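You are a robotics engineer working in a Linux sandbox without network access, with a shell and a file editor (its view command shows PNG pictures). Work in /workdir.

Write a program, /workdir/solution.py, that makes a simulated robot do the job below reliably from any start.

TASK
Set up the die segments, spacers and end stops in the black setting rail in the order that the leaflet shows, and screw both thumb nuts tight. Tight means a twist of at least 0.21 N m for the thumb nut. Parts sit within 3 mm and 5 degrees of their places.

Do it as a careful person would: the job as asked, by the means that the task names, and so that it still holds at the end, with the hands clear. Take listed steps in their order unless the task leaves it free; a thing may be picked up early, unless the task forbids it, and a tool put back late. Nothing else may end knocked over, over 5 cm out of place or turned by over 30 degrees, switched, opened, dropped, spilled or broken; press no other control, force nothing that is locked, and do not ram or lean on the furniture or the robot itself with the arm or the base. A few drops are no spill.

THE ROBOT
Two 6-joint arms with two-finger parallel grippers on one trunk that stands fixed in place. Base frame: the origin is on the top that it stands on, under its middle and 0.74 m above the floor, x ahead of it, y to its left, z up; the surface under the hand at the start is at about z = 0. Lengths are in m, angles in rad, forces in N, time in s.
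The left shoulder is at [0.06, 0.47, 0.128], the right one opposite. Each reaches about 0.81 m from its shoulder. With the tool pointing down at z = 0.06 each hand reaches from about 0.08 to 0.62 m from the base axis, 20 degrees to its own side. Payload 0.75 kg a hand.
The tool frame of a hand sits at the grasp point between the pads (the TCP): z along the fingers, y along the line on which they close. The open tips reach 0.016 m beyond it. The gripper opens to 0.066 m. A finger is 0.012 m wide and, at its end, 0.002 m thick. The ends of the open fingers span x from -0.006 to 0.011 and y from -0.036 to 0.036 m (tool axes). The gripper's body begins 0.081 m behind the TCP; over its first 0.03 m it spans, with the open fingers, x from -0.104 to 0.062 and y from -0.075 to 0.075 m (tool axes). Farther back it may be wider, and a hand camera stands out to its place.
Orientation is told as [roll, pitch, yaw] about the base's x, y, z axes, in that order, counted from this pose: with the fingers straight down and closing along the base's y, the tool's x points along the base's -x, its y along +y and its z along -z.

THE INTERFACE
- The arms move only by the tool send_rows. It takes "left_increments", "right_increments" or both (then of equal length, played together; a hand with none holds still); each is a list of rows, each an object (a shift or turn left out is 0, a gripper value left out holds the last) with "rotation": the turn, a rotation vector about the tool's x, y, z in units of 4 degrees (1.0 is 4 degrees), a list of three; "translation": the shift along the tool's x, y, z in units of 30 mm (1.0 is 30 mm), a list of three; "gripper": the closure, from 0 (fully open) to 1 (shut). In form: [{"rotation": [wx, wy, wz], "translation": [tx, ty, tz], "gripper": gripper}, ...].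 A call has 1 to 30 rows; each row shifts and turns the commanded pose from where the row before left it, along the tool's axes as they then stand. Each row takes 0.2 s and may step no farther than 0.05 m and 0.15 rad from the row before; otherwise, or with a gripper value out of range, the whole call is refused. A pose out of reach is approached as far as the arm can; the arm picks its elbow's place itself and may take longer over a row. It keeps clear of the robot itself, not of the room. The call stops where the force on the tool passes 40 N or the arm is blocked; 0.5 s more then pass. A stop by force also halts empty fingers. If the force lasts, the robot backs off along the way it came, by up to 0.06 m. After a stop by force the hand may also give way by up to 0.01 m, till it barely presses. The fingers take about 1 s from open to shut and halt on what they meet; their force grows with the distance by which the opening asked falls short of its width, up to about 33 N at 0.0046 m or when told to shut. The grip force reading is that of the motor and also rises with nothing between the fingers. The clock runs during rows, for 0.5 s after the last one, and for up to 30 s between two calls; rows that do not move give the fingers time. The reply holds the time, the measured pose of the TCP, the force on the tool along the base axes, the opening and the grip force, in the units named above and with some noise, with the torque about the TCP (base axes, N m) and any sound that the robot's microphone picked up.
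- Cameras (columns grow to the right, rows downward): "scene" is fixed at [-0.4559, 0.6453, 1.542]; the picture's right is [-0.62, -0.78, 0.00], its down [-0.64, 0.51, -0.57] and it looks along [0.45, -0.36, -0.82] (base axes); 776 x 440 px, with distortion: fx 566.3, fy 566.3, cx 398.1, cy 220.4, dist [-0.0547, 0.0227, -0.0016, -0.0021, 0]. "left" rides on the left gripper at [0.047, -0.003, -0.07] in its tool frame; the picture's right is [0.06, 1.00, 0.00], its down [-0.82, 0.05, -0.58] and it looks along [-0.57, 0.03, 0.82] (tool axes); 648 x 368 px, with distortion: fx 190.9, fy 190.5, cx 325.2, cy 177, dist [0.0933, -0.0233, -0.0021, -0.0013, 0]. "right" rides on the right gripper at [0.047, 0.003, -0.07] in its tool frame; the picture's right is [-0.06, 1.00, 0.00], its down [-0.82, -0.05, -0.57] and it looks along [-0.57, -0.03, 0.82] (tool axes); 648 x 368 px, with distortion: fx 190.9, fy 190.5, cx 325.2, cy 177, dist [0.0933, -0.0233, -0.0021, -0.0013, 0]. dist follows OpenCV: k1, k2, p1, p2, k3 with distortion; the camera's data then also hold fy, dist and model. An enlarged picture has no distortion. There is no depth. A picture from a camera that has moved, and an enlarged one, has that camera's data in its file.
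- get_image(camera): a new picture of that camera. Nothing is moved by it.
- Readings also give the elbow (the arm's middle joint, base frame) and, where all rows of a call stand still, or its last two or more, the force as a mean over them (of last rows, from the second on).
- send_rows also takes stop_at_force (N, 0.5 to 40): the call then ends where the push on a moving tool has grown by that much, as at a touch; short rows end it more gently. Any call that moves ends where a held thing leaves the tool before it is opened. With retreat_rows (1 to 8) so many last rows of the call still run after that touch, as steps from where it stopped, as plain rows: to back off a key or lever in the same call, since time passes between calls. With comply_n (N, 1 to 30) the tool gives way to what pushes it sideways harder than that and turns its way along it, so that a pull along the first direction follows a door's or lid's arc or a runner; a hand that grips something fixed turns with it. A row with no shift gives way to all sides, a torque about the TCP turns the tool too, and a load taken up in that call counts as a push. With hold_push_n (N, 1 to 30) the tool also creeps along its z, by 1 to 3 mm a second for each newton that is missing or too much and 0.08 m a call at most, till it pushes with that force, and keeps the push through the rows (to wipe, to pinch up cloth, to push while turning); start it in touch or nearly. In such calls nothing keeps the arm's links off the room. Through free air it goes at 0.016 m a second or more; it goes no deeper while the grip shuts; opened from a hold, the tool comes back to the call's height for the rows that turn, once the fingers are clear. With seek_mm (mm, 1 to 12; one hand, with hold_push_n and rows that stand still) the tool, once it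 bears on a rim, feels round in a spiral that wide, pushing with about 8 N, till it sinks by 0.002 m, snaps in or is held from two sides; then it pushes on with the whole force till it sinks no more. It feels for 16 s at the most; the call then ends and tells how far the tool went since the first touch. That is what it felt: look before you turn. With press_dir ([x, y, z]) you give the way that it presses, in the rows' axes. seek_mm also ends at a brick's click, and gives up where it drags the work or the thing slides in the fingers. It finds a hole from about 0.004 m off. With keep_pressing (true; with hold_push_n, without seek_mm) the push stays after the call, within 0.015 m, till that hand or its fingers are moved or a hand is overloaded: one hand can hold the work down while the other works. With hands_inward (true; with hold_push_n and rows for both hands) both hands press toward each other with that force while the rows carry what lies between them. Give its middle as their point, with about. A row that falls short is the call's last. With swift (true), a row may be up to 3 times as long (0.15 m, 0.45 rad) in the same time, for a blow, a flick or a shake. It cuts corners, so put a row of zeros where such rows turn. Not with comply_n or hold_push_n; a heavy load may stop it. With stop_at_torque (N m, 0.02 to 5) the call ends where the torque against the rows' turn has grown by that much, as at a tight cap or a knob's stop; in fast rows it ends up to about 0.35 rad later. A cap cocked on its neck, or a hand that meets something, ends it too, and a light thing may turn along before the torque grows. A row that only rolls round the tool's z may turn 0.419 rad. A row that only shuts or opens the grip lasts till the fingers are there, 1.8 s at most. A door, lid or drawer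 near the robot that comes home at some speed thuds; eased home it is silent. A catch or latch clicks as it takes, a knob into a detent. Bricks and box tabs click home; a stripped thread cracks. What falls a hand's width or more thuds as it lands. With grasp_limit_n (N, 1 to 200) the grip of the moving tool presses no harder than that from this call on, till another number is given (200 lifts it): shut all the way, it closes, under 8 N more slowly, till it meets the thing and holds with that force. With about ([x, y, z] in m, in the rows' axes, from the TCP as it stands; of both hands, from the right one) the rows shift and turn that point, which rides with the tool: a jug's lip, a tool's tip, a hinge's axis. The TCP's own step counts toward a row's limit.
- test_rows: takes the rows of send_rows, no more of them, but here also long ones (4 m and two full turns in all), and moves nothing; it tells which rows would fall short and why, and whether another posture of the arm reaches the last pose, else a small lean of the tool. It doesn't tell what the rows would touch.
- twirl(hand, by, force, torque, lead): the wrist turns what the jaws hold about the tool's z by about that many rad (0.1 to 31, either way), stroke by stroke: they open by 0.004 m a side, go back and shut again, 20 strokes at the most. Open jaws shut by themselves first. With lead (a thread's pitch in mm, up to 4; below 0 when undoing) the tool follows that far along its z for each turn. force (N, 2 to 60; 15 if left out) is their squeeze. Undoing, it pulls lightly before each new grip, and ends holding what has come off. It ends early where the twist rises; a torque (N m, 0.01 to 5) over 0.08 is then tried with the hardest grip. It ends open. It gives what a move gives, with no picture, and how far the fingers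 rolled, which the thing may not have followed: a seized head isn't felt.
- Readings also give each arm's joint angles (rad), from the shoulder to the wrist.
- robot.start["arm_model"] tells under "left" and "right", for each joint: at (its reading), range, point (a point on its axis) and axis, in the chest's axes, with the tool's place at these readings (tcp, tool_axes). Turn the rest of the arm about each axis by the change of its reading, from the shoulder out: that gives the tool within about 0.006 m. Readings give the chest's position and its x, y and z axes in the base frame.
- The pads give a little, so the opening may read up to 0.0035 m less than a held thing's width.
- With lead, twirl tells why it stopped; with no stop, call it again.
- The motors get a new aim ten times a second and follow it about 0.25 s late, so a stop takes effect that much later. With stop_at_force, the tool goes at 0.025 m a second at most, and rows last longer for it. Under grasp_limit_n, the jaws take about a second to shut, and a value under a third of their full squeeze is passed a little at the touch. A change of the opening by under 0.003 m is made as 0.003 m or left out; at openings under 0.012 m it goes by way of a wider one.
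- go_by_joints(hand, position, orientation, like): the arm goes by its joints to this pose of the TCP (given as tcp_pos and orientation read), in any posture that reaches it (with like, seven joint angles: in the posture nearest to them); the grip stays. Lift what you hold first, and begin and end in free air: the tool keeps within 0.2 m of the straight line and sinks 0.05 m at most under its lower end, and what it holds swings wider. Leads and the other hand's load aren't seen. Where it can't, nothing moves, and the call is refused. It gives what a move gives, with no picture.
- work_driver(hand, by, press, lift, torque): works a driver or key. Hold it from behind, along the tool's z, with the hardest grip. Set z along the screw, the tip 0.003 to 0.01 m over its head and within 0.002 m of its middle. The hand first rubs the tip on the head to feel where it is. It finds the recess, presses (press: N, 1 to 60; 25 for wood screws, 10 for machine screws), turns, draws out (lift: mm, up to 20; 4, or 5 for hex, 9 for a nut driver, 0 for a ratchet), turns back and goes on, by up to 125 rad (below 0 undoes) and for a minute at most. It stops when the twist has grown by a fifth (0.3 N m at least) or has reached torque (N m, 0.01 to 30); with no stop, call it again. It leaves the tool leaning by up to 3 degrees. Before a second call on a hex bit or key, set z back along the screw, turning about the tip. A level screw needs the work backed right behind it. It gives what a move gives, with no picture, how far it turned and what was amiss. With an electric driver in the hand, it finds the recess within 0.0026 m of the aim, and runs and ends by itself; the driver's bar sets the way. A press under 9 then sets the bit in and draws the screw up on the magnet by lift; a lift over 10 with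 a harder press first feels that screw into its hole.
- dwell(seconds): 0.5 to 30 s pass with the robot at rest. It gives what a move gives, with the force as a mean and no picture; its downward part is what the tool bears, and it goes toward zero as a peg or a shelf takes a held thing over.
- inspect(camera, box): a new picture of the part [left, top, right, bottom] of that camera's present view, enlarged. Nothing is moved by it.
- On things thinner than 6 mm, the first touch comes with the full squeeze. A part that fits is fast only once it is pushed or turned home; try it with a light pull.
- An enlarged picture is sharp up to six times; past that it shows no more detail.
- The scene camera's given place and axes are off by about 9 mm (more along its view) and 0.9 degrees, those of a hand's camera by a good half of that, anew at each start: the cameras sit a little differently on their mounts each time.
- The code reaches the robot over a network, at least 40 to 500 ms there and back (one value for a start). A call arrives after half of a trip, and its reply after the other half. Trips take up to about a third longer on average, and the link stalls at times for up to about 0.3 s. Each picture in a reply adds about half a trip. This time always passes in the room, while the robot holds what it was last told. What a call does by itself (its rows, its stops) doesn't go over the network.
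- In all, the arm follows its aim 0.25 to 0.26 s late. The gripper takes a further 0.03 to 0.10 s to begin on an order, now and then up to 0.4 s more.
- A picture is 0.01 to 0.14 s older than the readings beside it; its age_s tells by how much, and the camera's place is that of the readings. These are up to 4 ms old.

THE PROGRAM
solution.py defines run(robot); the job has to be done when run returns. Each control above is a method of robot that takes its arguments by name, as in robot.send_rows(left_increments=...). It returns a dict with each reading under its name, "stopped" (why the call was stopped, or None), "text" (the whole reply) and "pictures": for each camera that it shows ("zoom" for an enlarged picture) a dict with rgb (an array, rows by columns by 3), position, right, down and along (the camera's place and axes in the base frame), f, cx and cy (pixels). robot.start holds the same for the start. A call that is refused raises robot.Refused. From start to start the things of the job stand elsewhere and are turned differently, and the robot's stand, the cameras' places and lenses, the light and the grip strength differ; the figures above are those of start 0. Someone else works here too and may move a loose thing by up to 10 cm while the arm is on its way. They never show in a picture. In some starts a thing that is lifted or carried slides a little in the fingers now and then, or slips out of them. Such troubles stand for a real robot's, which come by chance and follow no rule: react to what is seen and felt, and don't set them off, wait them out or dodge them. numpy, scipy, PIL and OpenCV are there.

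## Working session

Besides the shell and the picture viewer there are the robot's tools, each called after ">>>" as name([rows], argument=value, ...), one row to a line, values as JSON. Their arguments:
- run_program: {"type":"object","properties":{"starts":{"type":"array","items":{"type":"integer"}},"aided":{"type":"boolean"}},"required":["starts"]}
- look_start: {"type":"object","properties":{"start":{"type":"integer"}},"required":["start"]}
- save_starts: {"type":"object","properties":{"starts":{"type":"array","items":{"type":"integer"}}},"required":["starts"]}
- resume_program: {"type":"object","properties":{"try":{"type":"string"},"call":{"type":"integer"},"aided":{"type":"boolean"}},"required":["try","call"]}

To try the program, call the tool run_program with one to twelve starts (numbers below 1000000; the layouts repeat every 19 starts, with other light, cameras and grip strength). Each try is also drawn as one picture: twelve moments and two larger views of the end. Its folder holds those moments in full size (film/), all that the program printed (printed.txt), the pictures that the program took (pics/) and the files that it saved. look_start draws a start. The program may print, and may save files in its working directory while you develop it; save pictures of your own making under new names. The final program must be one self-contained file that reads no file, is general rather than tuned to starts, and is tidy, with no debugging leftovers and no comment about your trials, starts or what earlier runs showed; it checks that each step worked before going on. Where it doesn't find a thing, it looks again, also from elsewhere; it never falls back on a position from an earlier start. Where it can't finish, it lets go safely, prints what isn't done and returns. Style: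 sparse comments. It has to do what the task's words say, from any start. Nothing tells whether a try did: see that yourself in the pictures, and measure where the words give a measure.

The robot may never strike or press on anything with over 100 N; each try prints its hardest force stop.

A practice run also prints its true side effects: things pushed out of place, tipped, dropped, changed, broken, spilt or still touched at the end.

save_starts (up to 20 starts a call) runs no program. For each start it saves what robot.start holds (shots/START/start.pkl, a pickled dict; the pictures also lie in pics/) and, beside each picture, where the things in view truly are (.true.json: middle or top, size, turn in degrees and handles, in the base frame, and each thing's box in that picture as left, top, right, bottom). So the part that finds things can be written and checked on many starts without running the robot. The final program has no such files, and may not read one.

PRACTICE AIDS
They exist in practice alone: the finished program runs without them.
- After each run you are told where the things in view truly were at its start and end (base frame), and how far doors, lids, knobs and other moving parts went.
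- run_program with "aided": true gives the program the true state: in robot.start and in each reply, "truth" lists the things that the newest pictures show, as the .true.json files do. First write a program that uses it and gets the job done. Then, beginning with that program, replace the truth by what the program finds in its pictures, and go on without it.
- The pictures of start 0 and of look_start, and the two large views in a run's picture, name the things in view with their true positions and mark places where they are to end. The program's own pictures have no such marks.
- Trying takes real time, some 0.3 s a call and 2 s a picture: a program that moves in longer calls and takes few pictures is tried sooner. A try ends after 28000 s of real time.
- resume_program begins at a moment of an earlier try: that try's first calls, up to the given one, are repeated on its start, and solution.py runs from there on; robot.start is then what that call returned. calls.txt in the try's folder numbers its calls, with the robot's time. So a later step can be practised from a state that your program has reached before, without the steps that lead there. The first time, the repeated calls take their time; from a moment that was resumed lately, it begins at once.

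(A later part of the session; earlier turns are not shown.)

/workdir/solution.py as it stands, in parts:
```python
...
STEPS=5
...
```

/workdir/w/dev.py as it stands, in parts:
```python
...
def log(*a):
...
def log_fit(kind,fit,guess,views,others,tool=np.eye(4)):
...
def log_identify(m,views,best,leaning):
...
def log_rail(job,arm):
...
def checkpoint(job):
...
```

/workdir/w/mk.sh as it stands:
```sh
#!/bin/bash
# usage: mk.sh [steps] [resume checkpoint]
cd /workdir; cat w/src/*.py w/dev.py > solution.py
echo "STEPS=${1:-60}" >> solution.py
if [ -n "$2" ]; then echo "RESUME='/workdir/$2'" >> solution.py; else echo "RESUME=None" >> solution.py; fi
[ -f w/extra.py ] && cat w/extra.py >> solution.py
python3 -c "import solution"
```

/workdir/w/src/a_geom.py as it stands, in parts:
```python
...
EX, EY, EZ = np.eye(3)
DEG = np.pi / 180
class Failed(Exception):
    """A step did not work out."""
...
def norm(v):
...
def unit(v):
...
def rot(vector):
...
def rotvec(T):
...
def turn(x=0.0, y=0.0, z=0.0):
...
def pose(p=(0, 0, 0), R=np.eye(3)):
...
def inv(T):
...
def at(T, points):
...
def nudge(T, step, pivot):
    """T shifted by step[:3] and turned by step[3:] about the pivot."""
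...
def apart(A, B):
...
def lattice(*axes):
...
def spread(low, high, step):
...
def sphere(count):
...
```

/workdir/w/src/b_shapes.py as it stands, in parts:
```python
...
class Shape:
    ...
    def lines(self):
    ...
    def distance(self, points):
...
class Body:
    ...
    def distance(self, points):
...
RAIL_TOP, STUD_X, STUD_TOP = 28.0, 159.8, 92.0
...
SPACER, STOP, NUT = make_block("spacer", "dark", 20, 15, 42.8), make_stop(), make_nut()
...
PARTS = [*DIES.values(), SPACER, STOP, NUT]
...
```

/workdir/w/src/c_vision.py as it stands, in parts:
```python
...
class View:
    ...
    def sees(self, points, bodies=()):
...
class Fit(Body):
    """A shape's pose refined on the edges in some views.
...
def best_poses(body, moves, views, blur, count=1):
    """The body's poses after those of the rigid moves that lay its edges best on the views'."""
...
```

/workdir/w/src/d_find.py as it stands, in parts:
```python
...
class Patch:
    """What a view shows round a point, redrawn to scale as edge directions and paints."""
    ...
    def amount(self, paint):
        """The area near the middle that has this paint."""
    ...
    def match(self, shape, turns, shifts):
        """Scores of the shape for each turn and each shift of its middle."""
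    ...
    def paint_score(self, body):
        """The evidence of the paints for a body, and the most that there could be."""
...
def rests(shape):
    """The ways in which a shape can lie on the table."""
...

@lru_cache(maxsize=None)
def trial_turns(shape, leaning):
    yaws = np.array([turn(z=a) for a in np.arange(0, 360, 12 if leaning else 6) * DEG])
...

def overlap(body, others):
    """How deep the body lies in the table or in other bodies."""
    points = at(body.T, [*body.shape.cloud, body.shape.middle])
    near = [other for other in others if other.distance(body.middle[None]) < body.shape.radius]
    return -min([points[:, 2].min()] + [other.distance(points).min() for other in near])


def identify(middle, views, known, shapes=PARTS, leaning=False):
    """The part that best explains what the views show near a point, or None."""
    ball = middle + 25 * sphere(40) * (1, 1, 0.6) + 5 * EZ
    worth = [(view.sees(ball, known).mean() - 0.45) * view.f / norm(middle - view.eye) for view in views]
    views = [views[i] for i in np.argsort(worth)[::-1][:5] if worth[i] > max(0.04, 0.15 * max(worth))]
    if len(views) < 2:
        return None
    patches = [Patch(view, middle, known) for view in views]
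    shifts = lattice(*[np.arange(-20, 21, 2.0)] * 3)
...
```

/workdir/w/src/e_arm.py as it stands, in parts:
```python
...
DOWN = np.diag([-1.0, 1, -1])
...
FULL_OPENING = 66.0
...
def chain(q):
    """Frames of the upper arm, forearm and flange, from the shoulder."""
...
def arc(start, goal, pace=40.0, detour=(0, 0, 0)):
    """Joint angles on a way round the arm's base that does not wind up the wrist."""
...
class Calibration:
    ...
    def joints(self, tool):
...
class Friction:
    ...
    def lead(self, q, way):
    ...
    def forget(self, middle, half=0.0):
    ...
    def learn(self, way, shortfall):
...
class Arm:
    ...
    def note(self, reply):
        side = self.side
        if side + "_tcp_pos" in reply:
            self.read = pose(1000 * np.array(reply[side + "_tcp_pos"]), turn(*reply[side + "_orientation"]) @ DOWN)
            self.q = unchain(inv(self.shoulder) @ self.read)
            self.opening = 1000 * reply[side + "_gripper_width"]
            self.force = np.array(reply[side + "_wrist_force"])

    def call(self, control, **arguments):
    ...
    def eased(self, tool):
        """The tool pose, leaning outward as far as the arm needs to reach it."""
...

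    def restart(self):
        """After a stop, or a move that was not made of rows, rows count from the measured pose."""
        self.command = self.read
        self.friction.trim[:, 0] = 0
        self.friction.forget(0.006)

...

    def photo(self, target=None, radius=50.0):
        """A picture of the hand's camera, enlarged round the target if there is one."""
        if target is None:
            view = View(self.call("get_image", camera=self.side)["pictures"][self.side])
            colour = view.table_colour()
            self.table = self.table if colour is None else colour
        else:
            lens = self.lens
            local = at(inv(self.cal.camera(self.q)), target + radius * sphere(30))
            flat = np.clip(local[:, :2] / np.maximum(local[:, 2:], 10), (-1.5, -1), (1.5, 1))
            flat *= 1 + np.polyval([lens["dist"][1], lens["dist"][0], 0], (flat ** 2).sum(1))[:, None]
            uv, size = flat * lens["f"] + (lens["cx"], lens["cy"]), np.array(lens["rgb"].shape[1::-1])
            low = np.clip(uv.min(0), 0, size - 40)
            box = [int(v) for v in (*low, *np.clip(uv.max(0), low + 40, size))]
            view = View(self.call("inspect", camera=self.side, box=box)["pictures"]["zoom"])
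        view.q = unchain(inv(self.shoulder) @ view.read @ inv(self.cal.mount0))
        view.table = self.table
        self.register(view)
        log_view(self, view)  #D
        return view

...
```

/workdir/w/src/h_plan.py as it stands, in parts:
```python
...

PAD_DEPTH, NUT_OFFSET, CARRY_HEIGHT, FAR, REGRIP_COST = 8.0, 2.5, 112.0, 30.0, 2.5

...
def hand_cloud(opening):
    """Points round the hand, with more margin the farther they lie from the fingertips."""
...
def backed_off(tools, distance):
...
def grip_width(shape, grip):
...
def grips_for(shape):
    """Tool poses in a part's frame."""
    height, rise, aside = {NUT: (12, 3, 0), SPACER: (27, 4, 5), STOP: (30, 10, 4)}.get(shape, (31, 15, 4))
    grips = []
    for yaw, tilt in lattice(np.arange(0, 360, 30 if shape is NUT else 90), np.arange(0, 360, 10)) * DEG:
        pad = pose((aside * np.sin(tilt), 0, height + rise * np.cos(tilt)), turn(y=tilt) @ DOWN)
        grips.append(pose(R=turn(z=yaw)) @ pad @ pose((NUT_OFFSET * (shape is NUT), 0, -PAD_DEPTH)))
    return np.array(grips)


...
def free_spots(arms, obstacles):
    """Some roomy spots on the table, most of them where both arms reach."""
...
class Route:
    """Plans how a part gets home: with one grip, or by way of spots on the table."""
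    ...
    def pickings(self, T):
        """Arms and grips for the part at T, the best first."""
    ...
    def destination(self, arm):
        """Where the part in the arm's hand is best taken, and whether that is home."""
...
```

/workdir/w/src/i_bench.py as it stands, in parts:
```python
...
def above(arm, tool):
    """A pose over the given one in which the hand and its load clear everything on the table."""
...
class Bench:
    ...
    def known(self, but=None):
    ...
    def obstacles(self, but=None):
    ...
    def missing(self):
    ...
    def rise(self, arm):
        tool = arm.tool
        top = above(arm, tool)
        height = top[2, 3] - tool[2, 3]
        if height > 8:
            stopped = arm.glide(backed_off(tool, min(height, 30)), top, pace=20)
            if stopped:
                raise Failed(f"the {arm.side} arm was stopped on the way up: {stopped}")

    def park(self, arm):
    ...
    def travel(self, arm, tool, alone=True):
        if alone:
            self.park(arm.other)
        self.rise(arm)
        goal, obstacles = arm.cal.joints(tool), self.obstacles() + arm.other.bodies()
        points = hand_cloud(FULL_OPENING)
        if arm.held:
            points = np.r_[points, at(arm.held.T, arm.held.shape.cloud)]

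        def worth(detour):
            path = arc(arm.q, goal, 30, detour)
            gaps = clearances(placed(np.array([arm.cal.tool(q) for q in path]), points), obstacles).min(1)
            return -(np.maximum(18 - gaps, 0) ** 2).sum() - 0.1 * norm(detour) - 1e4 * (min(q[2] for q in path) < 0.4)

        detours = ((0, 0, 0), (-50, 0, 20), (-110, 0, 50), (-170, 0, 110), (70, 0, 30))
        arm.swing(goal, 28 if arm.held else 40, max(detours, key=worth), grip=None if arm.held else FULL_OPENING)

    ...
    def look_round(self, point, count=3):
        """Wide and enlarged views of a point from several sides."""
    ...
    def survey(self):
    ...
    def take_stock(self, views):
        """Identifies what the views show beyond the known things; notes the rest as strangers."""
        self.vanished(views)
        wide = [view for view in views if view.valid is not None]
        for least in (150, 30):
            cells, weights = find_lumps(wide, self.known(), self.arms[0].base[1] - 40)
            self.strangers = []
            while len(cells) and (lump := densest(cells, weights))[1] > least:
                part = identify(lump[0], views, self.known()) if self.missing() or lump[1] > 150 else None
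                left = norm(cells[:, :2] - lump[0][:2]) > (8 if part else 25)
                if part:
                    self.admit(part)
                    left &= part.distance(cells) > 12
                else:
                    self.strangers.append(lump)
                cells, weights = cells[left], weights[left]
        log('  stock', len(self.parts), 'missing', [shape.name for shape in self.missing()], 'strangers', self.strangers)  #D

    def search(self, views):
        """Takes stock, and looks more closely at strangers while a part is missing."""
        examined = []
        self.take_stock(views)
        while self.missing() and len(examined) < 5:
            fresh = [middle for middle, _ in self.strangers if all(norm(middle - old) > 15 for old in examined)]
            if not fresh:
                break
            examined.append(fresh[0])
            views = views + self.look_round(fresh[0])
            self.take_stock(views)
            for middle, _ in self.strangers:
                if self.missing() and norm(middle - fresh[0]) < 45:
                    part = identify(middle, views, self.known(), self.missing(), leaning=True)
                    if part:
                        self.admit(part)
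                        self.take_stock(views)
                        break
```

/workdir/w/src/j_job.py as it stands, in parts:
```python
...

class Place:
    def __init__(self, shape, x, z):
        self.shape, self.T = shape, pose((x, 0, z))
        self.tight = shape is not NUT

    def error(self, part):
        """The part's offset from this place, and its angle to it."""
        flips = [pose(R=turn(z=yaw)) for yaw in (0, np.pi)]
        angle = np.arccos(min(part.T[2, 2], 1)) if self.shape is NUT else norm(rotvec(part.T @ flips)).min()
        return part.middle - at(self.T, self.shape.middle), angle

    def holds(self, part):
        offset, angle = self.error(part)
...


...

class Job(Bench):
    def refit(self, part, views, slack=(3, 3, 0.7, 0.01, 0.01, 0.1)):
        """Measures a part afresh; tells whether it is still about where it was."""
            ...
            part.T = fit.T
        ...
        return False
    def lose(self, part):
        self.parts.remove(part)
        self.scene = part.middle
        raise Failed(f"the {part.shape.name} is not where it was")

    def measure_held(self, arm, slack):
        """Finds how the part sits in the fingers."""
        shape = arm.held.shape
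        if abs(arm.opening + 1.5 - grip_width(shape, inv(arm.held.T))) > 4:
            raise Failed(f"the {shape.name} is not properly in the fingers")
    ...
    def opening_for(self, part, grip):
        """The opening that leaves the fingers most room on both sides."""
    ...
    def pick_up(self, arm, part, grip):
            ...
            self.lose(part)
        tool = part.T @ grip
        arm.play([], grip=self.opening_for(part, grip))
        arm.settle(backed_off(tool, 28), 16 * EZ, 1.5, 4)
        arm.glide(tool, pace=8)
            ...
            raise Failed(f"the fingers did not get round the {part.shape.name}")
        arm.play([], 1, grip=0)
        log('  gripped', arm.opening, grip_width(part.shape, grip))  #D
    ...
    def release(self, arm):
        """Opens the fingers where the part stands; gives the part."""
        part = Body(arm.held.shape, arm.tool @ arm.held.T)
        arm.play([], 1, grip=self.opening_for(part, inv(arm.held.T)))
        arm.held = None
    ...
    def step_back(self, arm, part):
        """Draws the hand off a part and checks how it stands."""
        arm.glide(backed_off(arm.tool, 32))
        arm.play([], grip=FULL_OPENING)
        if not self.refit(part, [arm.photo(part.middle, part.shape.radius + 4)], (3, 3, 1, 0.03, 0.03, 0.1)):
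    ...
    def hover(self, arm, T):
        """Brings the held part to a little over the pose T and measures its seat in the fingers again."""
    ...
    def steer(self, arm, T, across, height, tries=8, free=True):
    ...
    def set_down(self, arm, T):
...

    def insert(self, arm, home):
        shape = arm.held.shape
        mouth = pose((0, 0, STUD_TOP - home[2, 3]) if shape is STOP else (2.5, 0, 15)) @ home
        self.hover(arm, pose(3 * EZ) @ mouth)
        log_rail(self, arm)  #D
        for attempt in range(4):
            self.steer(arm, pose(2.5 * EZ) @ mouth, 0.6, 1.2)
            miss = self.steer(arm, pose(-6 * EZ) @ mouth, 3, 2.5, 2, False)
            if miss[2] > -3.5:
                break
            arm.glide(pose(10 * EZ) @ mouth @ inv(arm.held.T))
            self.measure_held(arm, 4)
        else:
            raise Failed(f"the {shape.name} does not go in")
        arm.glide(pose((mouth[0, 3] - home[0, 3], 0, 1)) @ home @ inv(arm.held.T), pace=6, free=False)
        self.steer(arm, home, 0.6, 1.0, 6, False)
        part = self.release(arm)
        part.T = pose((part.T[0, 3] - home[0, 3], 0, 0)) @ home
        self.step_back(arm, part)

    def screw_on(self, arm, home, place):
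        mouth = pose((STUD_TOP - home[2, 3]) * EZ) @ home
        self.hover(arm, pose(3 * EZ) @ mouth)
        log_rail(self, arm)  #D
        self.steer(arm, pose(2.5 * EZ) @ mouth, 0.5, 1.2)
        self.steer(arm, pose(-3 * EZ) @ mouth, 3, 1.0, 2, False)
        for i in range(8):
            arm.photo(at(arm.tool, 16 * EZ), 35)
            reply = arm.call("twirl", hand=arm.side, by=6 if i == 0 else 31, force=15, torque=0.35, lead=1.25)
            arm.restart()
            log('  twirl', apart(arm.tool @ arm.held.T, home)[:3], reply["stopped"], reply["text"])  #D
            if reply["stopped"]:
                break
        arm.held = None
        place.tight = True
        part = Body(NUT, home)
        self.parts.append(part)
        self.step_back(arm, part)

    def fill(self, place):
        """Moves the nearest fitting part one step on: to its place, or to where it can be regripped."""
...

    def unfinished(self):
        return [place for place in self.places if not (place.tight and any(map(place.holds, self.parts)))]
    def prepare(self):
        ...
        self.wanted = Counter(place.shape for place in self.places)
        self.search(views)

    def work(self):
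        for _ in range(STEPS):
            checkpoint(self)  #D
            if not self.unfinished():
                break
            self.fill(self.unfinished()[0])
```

View /workdir/w/g.png

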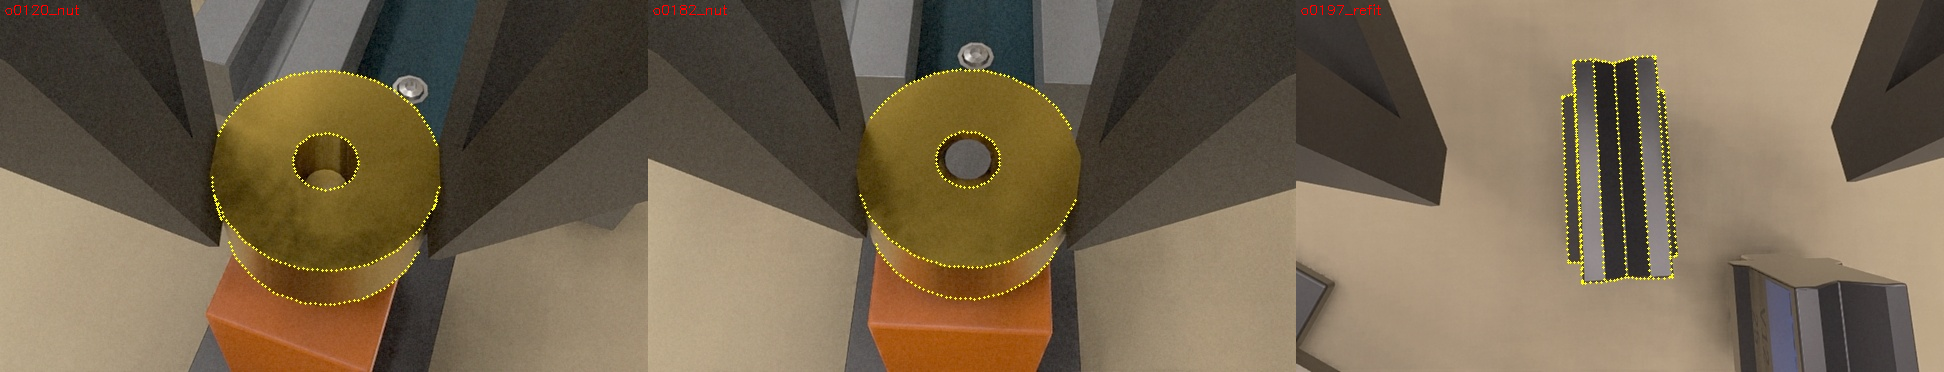

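```bash
cd /workdir && rm w/extra.py && python3 - <<'E'
f='w/src/e_arm.py'; s=open(f).read()
i=s.index('    def restart'); j=s.index('    def photo')
s=s[:i]+'''    def send(self, rows, **options):
        """Plays rows; tells whether the torque stopped them. After a stop they count from the measured pose."""
        for i in range(0, len(rows), 30):
            reply = self.call("send_rows", **{self.side + "_increments": rows[i:i + 30]}, **options)
            stopped = reply["stopped"] or ("out of reach" if "out of reach" in reply["text"] else None)
            if stopped:
                self.command = self.read
                self.friction.trim[:, 0] = 0
                self.friction.forget(0.006)
                if "stop_at_torque" in options and "torque" in stopped:
                    return True
                raise Failed(f"the {self.side} arm: {stopped}")
        return False

    def play(self, commands, rest=0, opening=None, **options):
        """Sends the arm through these joint angles."""
        rows = []
        for q in commands:
            goal = self.shoulder @ chain(q)[2]
            step = apart(goal, self.command)
            count = int(max(norm(step[:3]) / 48, norm(step[3:]) / 0.145)) + 1
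            for _ in range(count):
                shift, spin = step.reshape(2, 3) / count @ self.command[:3, :3]
                rows.append({"translation": (shift / 30).tolist(), "rotation": (spin / (4 * DEG)).tolist()})
                self.command = nudge(self.command, step / count, self.command[:3, 3])
            self.command = goal
        if opening is not None:
            rows = rows or [{}]
            rows[0]["gripper"] = float(np.clip(1 - opening / FULL_OPENING, 0, 1))
        self.send(rows + [{"translation": [0, 0, 0]}] * rest, **options)

    def open(self, opening=FULL_OPENING):
        self.play([], opening=opening)

    def shut(self, force=200):
        self.play([], 1, opening=0, grasp_limit_n=force)

    def roll(self, angle, pace=0.4, **options):
        count = int(abs(angle) / pace) + 1
        self.command = self.command @ pose(R=turn(z=angle))
        return self.send([{"rotation": [0, 0, float(angle / count / (4 * DEG))]}] * count, **options)

    def follow(self, path, rest=0, free=True, **options):
        """Moves along joint goals, leading each joint by its friction."""
        commands, last = [], self.q
        for q in path:
            way = np.clip((q - last) / 0.0015, -1, 1)
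            commands.append(q + self.friction.lead(q, way))
            last = q
        travelled = min(np.abs(last - self.q).max(), 1)
        self.friction.forget(0.0007 + 0.003 * travelled, 0.0005 + 0.002 * travelled)
        self.play(commands, rest, **options)
        if free:
            self.friction.learn(way, last - self.q)

    def swing(self, goal, detour=(0, 0, 0)):
        if self.held:
            self.follow(arc(self.q, goal, 28, detour), 1)
        else:
            self.follow(arc(self.q, goal, 40, detour), 1, opening=FULL_OPENING)

    def glide(self, *tools, pace=12.0, free=True):
        """Moves the tool in straight lines."""
        path = []
        for start, end in zip((self.tool, *tools), tools):
            step = apart(end, start)
            count = int(max(norm(step[:3]) / pace, norm(step[3:]) / 0.08)) + 1
            path += [self.cal.joints(nudge(start, step * (i + 1) / count, start[:3, 3])) for i in range(count)]
        self.follow(path, int(len(path) > 1), free)

    def settle(self, tool, point, across, height, tries=8, free=True):
        """Corrects until a point that rides with the tool is where the pose puts it; gives the miss."""
        for attempt in range(tries + 1):
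            now = self.tool
            miss = at(tool, point) - at(now, point)
            log('    settle', miss, rotvec(tool @ inv(now)) / DEG, (self.cal.joints(tool) - self.q) * 1000, self.force)  #D
            near = norm(miss[:2]) < across * (1 + 0.1 * attempt) and abs(miss[2]) < height
            if attempt == tries or near and norm(rotvec(tool @ inv(now))) < 1.2 * DEG:
                return miss
            self.glide(tool, free=free)

'''+s[j:]
s=s.replace('''            self.force = np.array(reply[side + "_wrist_force"])
''','''            self.force = np.array(reply[side + "_wrist_force"])  #D
            self.twist = self.read[:3, 2] @ reply[side + "_moment"]
''')
s=s.replace('self.twist = self.read','self.twist = -self.read')
open(f,'w').write(s)

f='w/src/g_cal.py'; s=open(f).read(); s=s.replace(", grip=FULL_OPENING",""); open(f,'w').write(s)
f='w/src/h_plan.py'; s=open(f).read(); s=s.replace("8.0, 2.5, 112.0","8.0, 2.0, 112.0").replace("{NUT: (12, 3, 0)","{NUT: (12, 2, 0)"); open(f,'w').write(s)

f='w/src/i_bench.py'; s=open(f).read()
s=s.replace('''            stopped = arm.glide(backed_off(tool, min(height, 30)), top, pace=20)
            if stopped:
                raise Failed(f"the {arm.side} arm was stopped on the way up: {stopped}")
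''','''            arm.glide(backed_off(tool, min(height, 30)), top, pace=20)
''')
s=s.replace("arm.swing(goal, 28 if arm.held else 40, max(detours, key=worth), grip=None if arm.held else FULL_OPENING)","arm.swing(goal, max(detours, key=worth))")
s=s.replace('''part = identify(lump[0], views, self.known()) if self.missing() or lump[1] > 150 else None''','''part = identify(lump[0], views, self.known(), PARTS, RESTING) if self.missing() or lump[1] > 150 else None''')
s=s.replace("self.missing(), leaning=True)","self.missing(), LEANING)")
open(f,'w').write(s)

f='w/src/d_find.py'; s=open(f).read()
i=s.index('@lru_cache(maxsize=None)\ndef trial_turns'); j=s.index('def overlap')
s=s[:i]+'''RESTING, LEANING = ("upright", "lying"), ("leaning",)


@lru_cache(maxsize=None)
def trial_turns(shape, posture):
    yaws = np.array([turn(z=a) for a in np.arange(0, 360, 6) * DEG])
    distinct = yaws[:1 if shape is NUT else 30]
    if posture == "upright":
        return distinct
    if posture == "lying":
        return np.concatenate([(yaws if rest[2, 2] > -0.9 else distinct) @ rest for rest in rests(shape)[1:]])
    return np.concatenate([rot(unit(np.cross(EZ, up)) * np.arccos(up[2])) @ distinct[::2] for up in sphere(320)])


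'''+s[j:]
i=s.index('def identify')
s=s[:i]+'''def likely_bodies(patches, shapes, posture):
    """The best few distinct guesses at what the patches show."""
    middle, shifts = patches[0].middle, lattice(*[np.arange(-20, 21, 2.0)] * 3)
    shifts = shifts[norm(shifts) < 21]
    guesses = []
    for shape in shapes:
        every = trial_turns(shape, posture)
        for turns in np.array_split(every, len(every) // 1000 + 1):
            score = sum(patch.match(shape, turns, shifts) for patch in patches)
            depth = (turns[:, 2] @ (np.concatenate(shape.corners) - shape.middle).T).min(1)
            score[depth[:, None] + middle[2] + shifts[:, 2] < -3] = -1e6
            for i in np.argsort(-score.max(1))[:6]:
                T = pose(middle + shifts[score[i].argmax()], turns[i]) @ pose(-shape.middle)
                guesses.append((score[i].max(), Body(shape, T)))
    guesses.sort(key=lambda guess: -guess[0])
    chosen = []
    for score, guess in guesses:
        rivals = [body for body in chosen if body.shape is guess.shape]
        if score > 0.6 * guesses[0][0] and len(rivals) < 3 and all(
                np.abs(rival.distance(at(guess.T, guess.shape.cloud))).max() > 5 for rival in rivals):
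            chosen.append(guess)
    return chosen[:5 if posture == "upright" else 10]


def identify(middle, views, known, shapes, postures):
    """The part that best explains what the views show near a point, or None."""
    ball = middle + 25 * sphere(40) * (1, 1, 0.6) + 5 * EZ
    worth = [(view.sees(ball, known).mean() - 0.45) * view.f / norm(middle - view.eye) for view in views]
    views = [views[i] for i in np.argsort(worth)[::-1][:5] if worth[i] > max(0.04, 0.15 * max(worth))]
    if len(views) < 2:
        return None
    patches = [Patch(view, middle, known) for view in views]
    shapes = [shape for shape in shapes if sum(patch.amount(shape.band or shape.colour) for patch in patches) > 30]
    best, fits = None, []
    for posture in postures:
        slack = [4] * 3 + [0.15 if posture == "leaning" else 0.05] * 3
        for guess in likely_bodies(patches, shapes, posture):
            fit = Fit(guess.shape, guess.T, views, known, slack, (4, 2.5, 1.5, 0.8))
            evidence, area = np.sum([patch.paint_score(fit) for patch in patches], 0)
            fit.paint = evidence / (area + 1)  #D
            fit.merit = evidence + 3 * area * (fit.support - 0.35) - 1e5 * (abs(overlap(fit, known)) > 3.5)
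            fits.append(fit)
        best = max(fits, key=lambda fit: fit.merit, default=None)
        if best and best.merit > 0 and best.support > 0.58:
            break
    if best: best.fits = fits  #D
    log_identify(middle, views, best, postures[0])  #D
    return Body(best.shape, best.T) if best and best.merit > 0 and best.support > 0.42 else None
'''
open(f,'w').write(s)

f='w/src/j_job.py'; s=open(f).read()
s=s.replace("arm.play([], grip=self.opening_for(part, grip))","arm.open(self.opening_for(part, grip))").replace("arm.play([], 1, grip=0)","arm.shut()")
s=s.replace("arm.play([], 1, grip=self.opening_for(part, inv(arm.held.T)))","arm.open(self.opening_for(part, inv(arm.held.T)))").replace("arm.play([], grip=FULL_OPENING)","arm.open()")
s=s.replace('''        self.parts.remove(part)
        arm.held = Body(part.shape, inv(grip))
''','''        self.parts.remove(part)
        arm.held = Body(part.shape, inv(grip))
        if not arm.holds():
            arm.open(self.opening_for(part, grip))
            arm.held = None
            raise Failed(f"the fingers missed the {part.shape.name}")
''')
s=s.replace('''if abs(arm.opening + 1.5 - grip_width(shape, inv(arm.held.T))) > 4:''','''if not arm.holds():''')
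s=s.replace("arm.holds()","holds(arm)")
s=s.replace('''class Job(Bench):
''','''def holds(arm):
    return abs(arm.opening + 1 - grip_width(arm.held.shape, inv(arm.held.T))) < 3.5


class Job(Bench):
''')
s=s.replace('''        tool = part.T @ grip
        arm.open''','''        tool = part.T @ grip
        self.tried.append(tool)
        arm.open''')
i=s.index('    def insert'); j=s.index('    def unfinished')
s=s[:i]+'''    def insert(self, arm, home):
        """Lowers the held part into the rail's slot or over a stud."""
        shape = arm.held.shape
        on_stud = shape in (STOP, NUT)
        mouth = pose((0, 0, STUD_TOP - home[2, 3]) if on_stud else (2.5, 0, 15)) @ home
        if shape is NUT:
            home = pose(THREAD_LENGTH * EZ) @ home
        self.hover(arm, pose(3 * EZ) @ mouth)
        log_rail(self, arm)  #D
        for _ in range(4):
            self.steer(arm, pose(2.5 * EZ) @ mouth, 0.6, 1.2)
            if self.steer(arm, pose(-6 * EZ) @ mouth, 3, 2.5, 2, False)[2] > -3.5:
                break
            arm.glide(pose(10 * EZ) @ mouth @ inv(arm.held.T))
            self.measure_held(arm, 4)
        else:
            raise Failed(f"the {shape.name} does not go in")
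        if on_stud:
            self.steer(arm, pose(-EZ) @ home, 3, 2.5, 4, False)
        else:
            arm.glide(pose((2, 0, 1)) @ home @ inv(arm.held.T), pace=6, free=False)
            self.steer(arm, home, 0.6, 1.2, 5, False)
        part = self.release(arm)
        part.T = home if on_stud else pose((part.T[0, 3] - home[0, 3], 0, 0)) @ home
        self.step_back(arm, part)
        log('  PLACED', shape.name, part.T[:3, 3] - home[:3, 3])  #D

    def nut_height(self, arm, nut):
        view = arm.photo(nut.middle, 24)
        T = best_poses(nut, np.array([pose(z * EZ) for z in spread(-6, 6, 0.5)]), [view], 3.0)[0]
        fit = Fit(NUT, T, [view], (), (1, 1, 3, 0.02, 0.02, 0.01), (2, 1, 0.5))
        log_fit('nut', fit, nut, [view], ())  #D
        if fit.support < 0.45:
            self.lose(nut)
        return fit.T[2, 3]

    def tighten(self, place, nut):
        """Runs a nut down its stud with a light grip, then twists it tight with a firm one."""
        self.scene = nut.middle
        arm = min(self.arms, key=lambda arm: norm(arm.base - nut.middle))
        flange = inv(arm.tool) @ arm.cal.flange(arm.q)

        def around_nut():
            q = arm.cal.joints(pose((place.T[0, 3], 0, nut.T[2, 3] + 22), DOWN) @ inv(flange))
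            return arm.cal.tool(np.r_[q[:5], -STROKE / 2])

        self.travel(arm, above(arm, around_nut()))
        arm.open(44)
        for _ in range(16):
            if norm(arm.settle(around_nut(), flange[:3, 3], 1.3, 1.6)) > 4:
                raise Failed("the fingers did not get round the thumb nut")
            nut.T = pose((place.T[0, 3], 0, self.nut_height(arm, nut)))
            left = nut.T[2, 3] - place.T[2, 3]
            arm.shut(14)
            stopped = arm.roll(STROKE, 0.4 if left > 2.2 else 0.19, stop_at_torque=0.2)
            log('  stroke', left, stopped, arm.q[5], arm.twist, arm.opening)  #D
            if stopped and arm.q[5] < STROKE / 2 - 0.6 or left < 0.5 and not stopped:
                arm.shut()
                while arm.twist < TIGHT and arm.q[5] < 2.9 and abs(rotvec(inv(arm.read) @ arm.command)[2]) < 0.4:
                    arm.roll(0.04)
                    log('  twist', arm.q[5], arm.twist, rotvec(inv(arm.read) @ arm.command)[2], arm.opening, arm.force)  #D
                place.tight = arm.twist >= TIGHT and self.nut_height(arm, nut) < place.T[2, 3] + 1.5
            arm.open(44)
            if place.tight:
                return self.step_back(arm, nut)
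            arm.roll(-STROKE / 2 - arm.q[5])
        raise Failed("the thumb nut does not come tight")

    def fill(self, place):
        """Moves a fitting part one step on: to its place, or to where it can be regripped."""
        loose = [part for part in self.parts if part.shape is place.shape
                 and not any(other.holds(part) for other in self.places if other is not place)]
        part = min(loose, key=lambda part: -1000 if norm(place.error(part)[0]) < 25 else part.middle[0])
        log('FILL', place.shape.name, place.T[:3, 3], 'from', part.middle, 'up', part.T[:3, 2])  #D
        offset, angle = place.error(part)
        if part.shape is NUT and norm(offset[:2]) < 3 and offset[2] < THREAD_LENGTH + 3 and angle < 0.3:
            return self.tighten(place, part)
        route = Route(self.arms, part.shape, place.T, self.obstacles(part))
        for arm, grip in route.pickings(part.T):
            if sum(norm(apart(part.T @ grip, tool) / [8, 8, 8, 0.3, 0.3, 0.3]) < 1 for tool in self.tried) < 2:
                break
        else:
            raise Failed(f"the {part.shape.name} cannot be gripped")
        self.pick_up(arm, part, grip)
        T, home = route.destination(arm)
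        log('  to', T[:3, 3], T[:3, 2], home)  #D
        if home:
            self.insert(arm, T)
        else:
            self.set_down(arm, T)

    def empty_hands(self):
        """Puts down on the table whatever is still held after a mishap."""
        for arm in self.arms:
            if arm.held and arm.opening > 6:
                self.rise(arm)
                spot = min(free_spots(self.arms, self.obstacles()), key=lambda spot: abs(norm(spot - arm.base) - 380))
                tool = arm.tool
                tool = arm.eased(pose(spot + 60 * EZ, tool[:3, :3]))
                self.travel(arm, above(arm, tool))
                points = at(tool, np.r_[hand_cloud(FULL_OPENING), at(arm.held.T, arm.held.shape.cloud)])
                arm.glide(pose((2 - points[:, 2].min()) * EZ) @ tool, pace=6, free=False)
            if arm.held:
                arm.held, self.scene = None, arm.tool[:3, 3]
                arm.open()
            self.rise(arm)

    def look_again(self):
        self.search(self.look_round(np.r_[self.scene[:2], 30]))
        if self.missing():
            self.search(self.survey())

'''+s[j:]
i=s.index('    def work')
s=s[:i]+'''    def work(self):
        troubled, fruitless = False, 0
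        for _ in range(STEPS):
            checkpoint(self)  #D
            try:
                if troubled or self.missing():
                    self.empty_hands()
                    self.look_again()
                    troubled, fruitless = False, fruitless + 1 if self.missing() else 0
                elif self.unfinished():
                    self.fill(self.unfinished()[0])
            except Failed as trouble:
                log('TROUBLE', trouble)  #D
                troubled = True
            if fruitless > 1 or not (troubled or self.unfinished()):
                break
        for arm in self.arms:
            self.park(arm)
        log('END', [place.shape.name for place in self.unfinished()])  #D
'''
s=s.replace("        self.search(views)\n\n    def work","        self.tried, self.scene = [], np.zeros(3)\n        self.search(views)\n\n    def work")
s=s.replace("class Place:","THREAD_LENGTH, STROKE, TIGHT = 8.0, 5.4, 0.42\n\n\nclass Place:")
open(f,'w').write(s)
E
w/mk.sh 60
```

```text
(no output)
```

>>> run_program(starts=[0,1,2,4], aided=true)

```text
start 0: the program ran to its end; ended at 1125 s after 717 calls; force stops 0; side effects: none; picture: runs/011_start0/film.png
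truly, at the start (base frame, m): end stop middle [0.318, 0.412, 0.047], turned -90.0 degrees; long yellow die segment middle [0.273, -0.101, 0.031], turned 38.0 degrees; short yellow die segment middle [0.317, 0.349, 0.044], turned -90.0 degrees; middle yellow die segment middle [0.265, 0.246, 0.031], turned 120.0 degrees; spacer block middle [0.264, 0.383, 0.022], turned -1.0 degrees; middle blue die segment middle [0.352, -0.242, 0.027], turned 26.0 degrees; long blue die segment middle [0.285, 0.074, 0.031], turned -58.0 degrees; short blue die segment middle [0.403, 0.371, 0.044], turned -90.0 degrees; spacer block middle [0.462, -0.305, 0.022], turned 9.0 degrees; short green die segment middle [0.317, -0.408, 0.044], turned -90.0 degrees; middle green die segment middle [0.205, -0.038, 0.031], turned 46.0 degrees; long green die segment middle [0.446, -0.114, 0.013], turned -112.0 degrees; end stop middle [0.318, -0.472, 0.047], turned -90.0 degrees; thumb nut middle [0.133, 0.124, 0.009], turned -127.0 degrees; thumb nut middle [0.514, -0.209, 0.009], turned -59.0 degrees; longest blue die segment middle [0.403, -0.337, 0.044], turned -90.0 degrees
truly, at the end (base frame, m): end stop middle [0.36, 0.129, 0.047], turned -90.0 degrees; long yellow die segment middle [0.36, 0.091, 0.044], turned -90.0 degrees; short yellow die segment middle [0.36, 0.063, 0.044], turned -90.0 degrees; middle yellow die segment middle [0.36, 0.043, 0.044], turned 90.0 degrees; spacer block middle [0.36, 0.021, 0.035], turned 90.0 degrees; middle blue die segment middle [0.36, -0.001, 0.044], turned -90.0 degrees; long blue die segment middle [0.36, -0.034, 0.044], turned 90.0 degrees; short blue die segment middle [0.36, -0.061, 0.044], turned -90.0 degrees; spacer block middle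 [0.36, -0.079, 0.035], turned -90.0 degrees; short green die segment middle [0.36, -0.097, 0.044], turned 90.0 degrees; middle green die segment middle [0.36, -0.117, 0.044], turned -90.0 degrees; long green die segment middle [0.36, -0.149, 0.044], turned 90.0 degrees; end stop middle [0.36, -0.189, 0.047], turned 90.0 degrees; thumb nut middle [0.36, 0.13, 0.083], turned -131.0 degrees; thumb nut middle [0.36, -0.19, 0.083], turned -56.0 degrees; longest green die segment middle [0.403, -0.46, 0.044], turned -90.0 degrees

start 1: the program ran to its end; ended at 1058 s after 437 calls; force stops 0; side effects: none; picture: runs/011_start1/film.png
truly, at the start (base frame, m): end stop middle [0.268, 0.412, 0.047], turned -90.0 degrees; long yellow die segment middle [0.211, 0.398, 0.031], turned 29.0 degrees; short yellow die segment middle [0.267, 0.349, 0.044], turned -90.0 degrees; middle yellow die segment middle [0.265, 0.496, 0.031], turned 149.0 degrees; spacer block middle [0.222, 0.236, 0.022], turned 170.0 degrees; middle blue die segment middle [0.186, 0.003, 0.031], turned -140.0 degrees; long blue die segment middle [0.166, 0.294, 0.031], turned 131.0 degrees; short blue die segment middle [0.352, 0.371, 0.044], turned -90.0 degrees; spacer block middle [0.197, -0.24, 0.022], turned 53.0 degrees; short green die segment middle [0.267, -0.408, 0.044], turned -90.0 degrees; middle green die segment middle [0.191, -0.422, 0.031], turned -86.0 degrees; long green die segment middle [0.391, -0.194, 0.031], turned -168.0 degrees; end stop middle [0.268, -0.472, 0.047], turned -90.0 degrees; thumb nut middle [0.169, -0.129, 0.009], turned -138.0 degrees; thumb nut middle [0.253, -0.029, 0.009], turned 178.0 degrees; longest yellow die segment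 middle [0.352, 0.302, 0.044], turned -90.0 degrees
truly, at the end (base frame, m): end stop middle [0.31, 0.131, 0.047], turned 90.0 degrees; long yellow die segment middle [0.175, 0.456, 0.012], turned -39.0 degrees; short yellow die segment middle [0.267, 0.349, 0.044], turned -90.0 degrees; middle yellow die segment middle [0.265, 0.496, 0.031], turned 149.0 degrees; spacer block middle [0.222, 0.236, 0.022], turned 170.0 degrees; middle blue die segment middle [0.186, 0.003, 0.031], turned -140.0 degrees; long blue die segment middle [0.166, 0.294, 0.031], turned 131.0 degrees; short blue die segment middle [0.352, 0.371, 0.044], turned -90.0 degrees; spacer block middle [0.197, -0.24, 0.022], turned 53.0 degrees; short green die segment middle [0.267, -0.408, 0.044], turned -90.0 degrees; middle green die segment middle [0.191, -0.422, 0.031], turned -86.0 degrees; long green die segment middle [0.391, -0.194, 0.031], turned -168.0 degrees; end stop middle [0.268, -0.472, 0.047], turned -90.0 degrees; thumb nut middle [0.169, -0.129, 0.009], turned -138.0 degrees; thumb nut middle [0.31, 0.13, 0.083], turned 158.0 degrees; longest green die segment middle [0.353, -0.46, 0.044], turned -90.0 degrees

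start 2: the program ran to its end; ended at 1096 s after 803 calls; force stops 1, the hardest at 40 N; side effects: none; picture: runs/011_start2/film.png
truly, at the start (base frame, m): end stop middle [0.318, 0.412, 0.047], turned -90.0 degrees; long yellow die segment middle [0.26, -0.081, 0.031], turned 30.0 degrees; short yellow die segment middle [0.317, 0.349, 0.044], turned -90.0 degrees; middle yellow die segment middle [0.438, 0.485, 0.031], turned -32.0 degrees; spacer block middle [0.21, 0.362, 0.022], turned 103.0 degrees; middle blue die segment middle [0.272, -0.03, 0.031], turned 28.0 degrees; long blue die segment middle [0.233, 0.414, 0.031], turned -36.0 degrees; short blue die segment middle [0.402, 0.371, 0.044], turned -90.0 degrees; spacer block middle [0.455, -0.336, 0.022], turned 92.0 degrees; short green die segment middle [0.317, -0.408, 0.044], turned -90.0 degrees; middle green die segment middle [0.325, -0.55, 0.031], turned 13.0 degrees; long green die segment middle [0.239, -0.53, 0.031], turned 141.0 degrees; end stop middle [0.318, -0.472, 0.047], turned -90.0 degrees; thumb nut middle [0.441, 0.029, 0.009], turned 63.0 degrees; thumb nut middle [0.109, -0.009, 0.009], turned -179.0 degrees; longest yellow die segment middle [0.402, 0.302, 0.044], turned -90.0 degrees
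truly, at the end (base frame, m): end stop middle [0.36, 0.129, 0.047], turned -90.0 degrees; long yellow die segment middle [0.36, 0.091, 0.044], turned 90.0 degrees; short yellow die segment middle [0.36, 0.064, 0.044], turned -90.0 degrees; middle yellow die segment middle [0.36, 0.044, 0.044], turned -90.0 degrees; spacer block middle [0.36, 0.021, 0.035], turned 90.0 degrees; middle blue die segment middle [0.36, -0.001, 0.044], turned -90.0 degrees; long blue die segment middle [0.36, -0.034, 0.044], turned -90.0 degrees; short blue die segment middle [0.36, -0.061, 0.044], turned -90.0 degrees; spacer block middle [0.36, -0.079, 0.035], turned -90.0 degrees; short green die segment middle [0.36, -0.097, 0.044], turned -90.0 degrees; middle green die segment middle [0.36, -0.117, 0.044], turned 90.0 degrees; long green die segment middle [0.36, -0.149, 0.044], turned 90.0 degrees; end stop middle [0.36, -0.19, 0.047], turned 90.0 degrees; thumb nut middle [0.36, 0.13, 0.083], turned 168.0 degrees; thumb nut middle [0.36, -0.19, 0.083], turned -161.0 degrees; longest green die segment middle [0.403, -0.46, 0.044], turned -90.0 degrees

start 4: the program ran to its end; ended at 1211 s after 812 calls; force stops 0; side effects: none; picture: runs/011_start4/film.png
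truly, at the start (base frame, m): end stop middle [0.317, 0.412, 0.047], turned -90.0 degrees; long yellow die segment middle [0.41, 0.519, 0.031], turned 28.0 degrees; short yellow die segment middle [0.317, 0.349, 0.044], turned -90.0 degrees; middle yellow die segment middle [0.238, 0.409, 0.031], turned 94.0 degrees; spacer block middle [0.207, 0.173, 0.022], turned 128.0 degrees; middle blue die segment middle [0.413, 0.021, 0.031], turned -82.0 degrees; long blue die segment middle [0.467, 0.488, 0.031], turned 79.0 degrees; short blue die segment middle [0.402, 0.371, 0.044], turned -90.0 degrees; spacer block middle [0.36, -0.349, 0.026], turned 90.0 degrees; short green die segment middle [0.318, -0.408, 0.044], turned -90.0 degrees; middle green die segment middle [0.435, -0.168, 0.031], turned -166.0 degrees; long green die segment middle [0.237, -0.217, 0.031], turned 21.0 degrees; end stop middle [0.318, -0.472, 0.047], turned -90.0 degrees; thumb nut middle [0.29, -0.051, 0.009], turned 55.0 degrees; thumb nut middle [0.51, -0.399, 0.009], turned 13.0 degrees; leaflet middle [0.604, -0.115, 0.133], turned -95.0 degrees
truly, at the end (base frame, m): end stop middle [0.36, 0.129, 0.047], turned -90.0 degrees; long yellow die segment middle [0.36, 0.091, 0.044], turned -90.0 degrees; short yellow die segment middle [0.36, 0.064, 0.044], turned -90.0 degrees; middle yellow die segment middle [0.36, 0.044, 0.044], turned 90.0 degrees; spacer block middle [0.36, 0.021, 0.035], turned 90.0 degrees; middle blue die segment middle [0.36, -0.001, 0.044], turned -90.0 degrees; long blue die segment middle [0.36, -0.034, 0.044], turned -90.0 degrees; short blue die segment middle [0.36, -0.061, 0.044], turned 90.0 degrees; spacer block middle [0.36, -0.079, 0.035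], turned -90.0 degrees; short green die segment middle [0.36, -0.097, 0.044], turned 90.0 degrees; middle green die segment middle [0.36, -0.117, 0.044], turned 90.0 degrees; long green die segment middle [0.36, -0.15, 0.044], turned -90.0 degrees; end stop middle [0.361, -0.19, 0.047], turned -90.0 degrees; thumb nut middle [0.36, 0.13, 0.083], turned -9.0 degrees; thumb nut middle [0.36, -0.19, 0.083], turned 55.0 degrees; longest green die segment middle [0.403, -0.46, 0.044], turned -90.0 degrees
```

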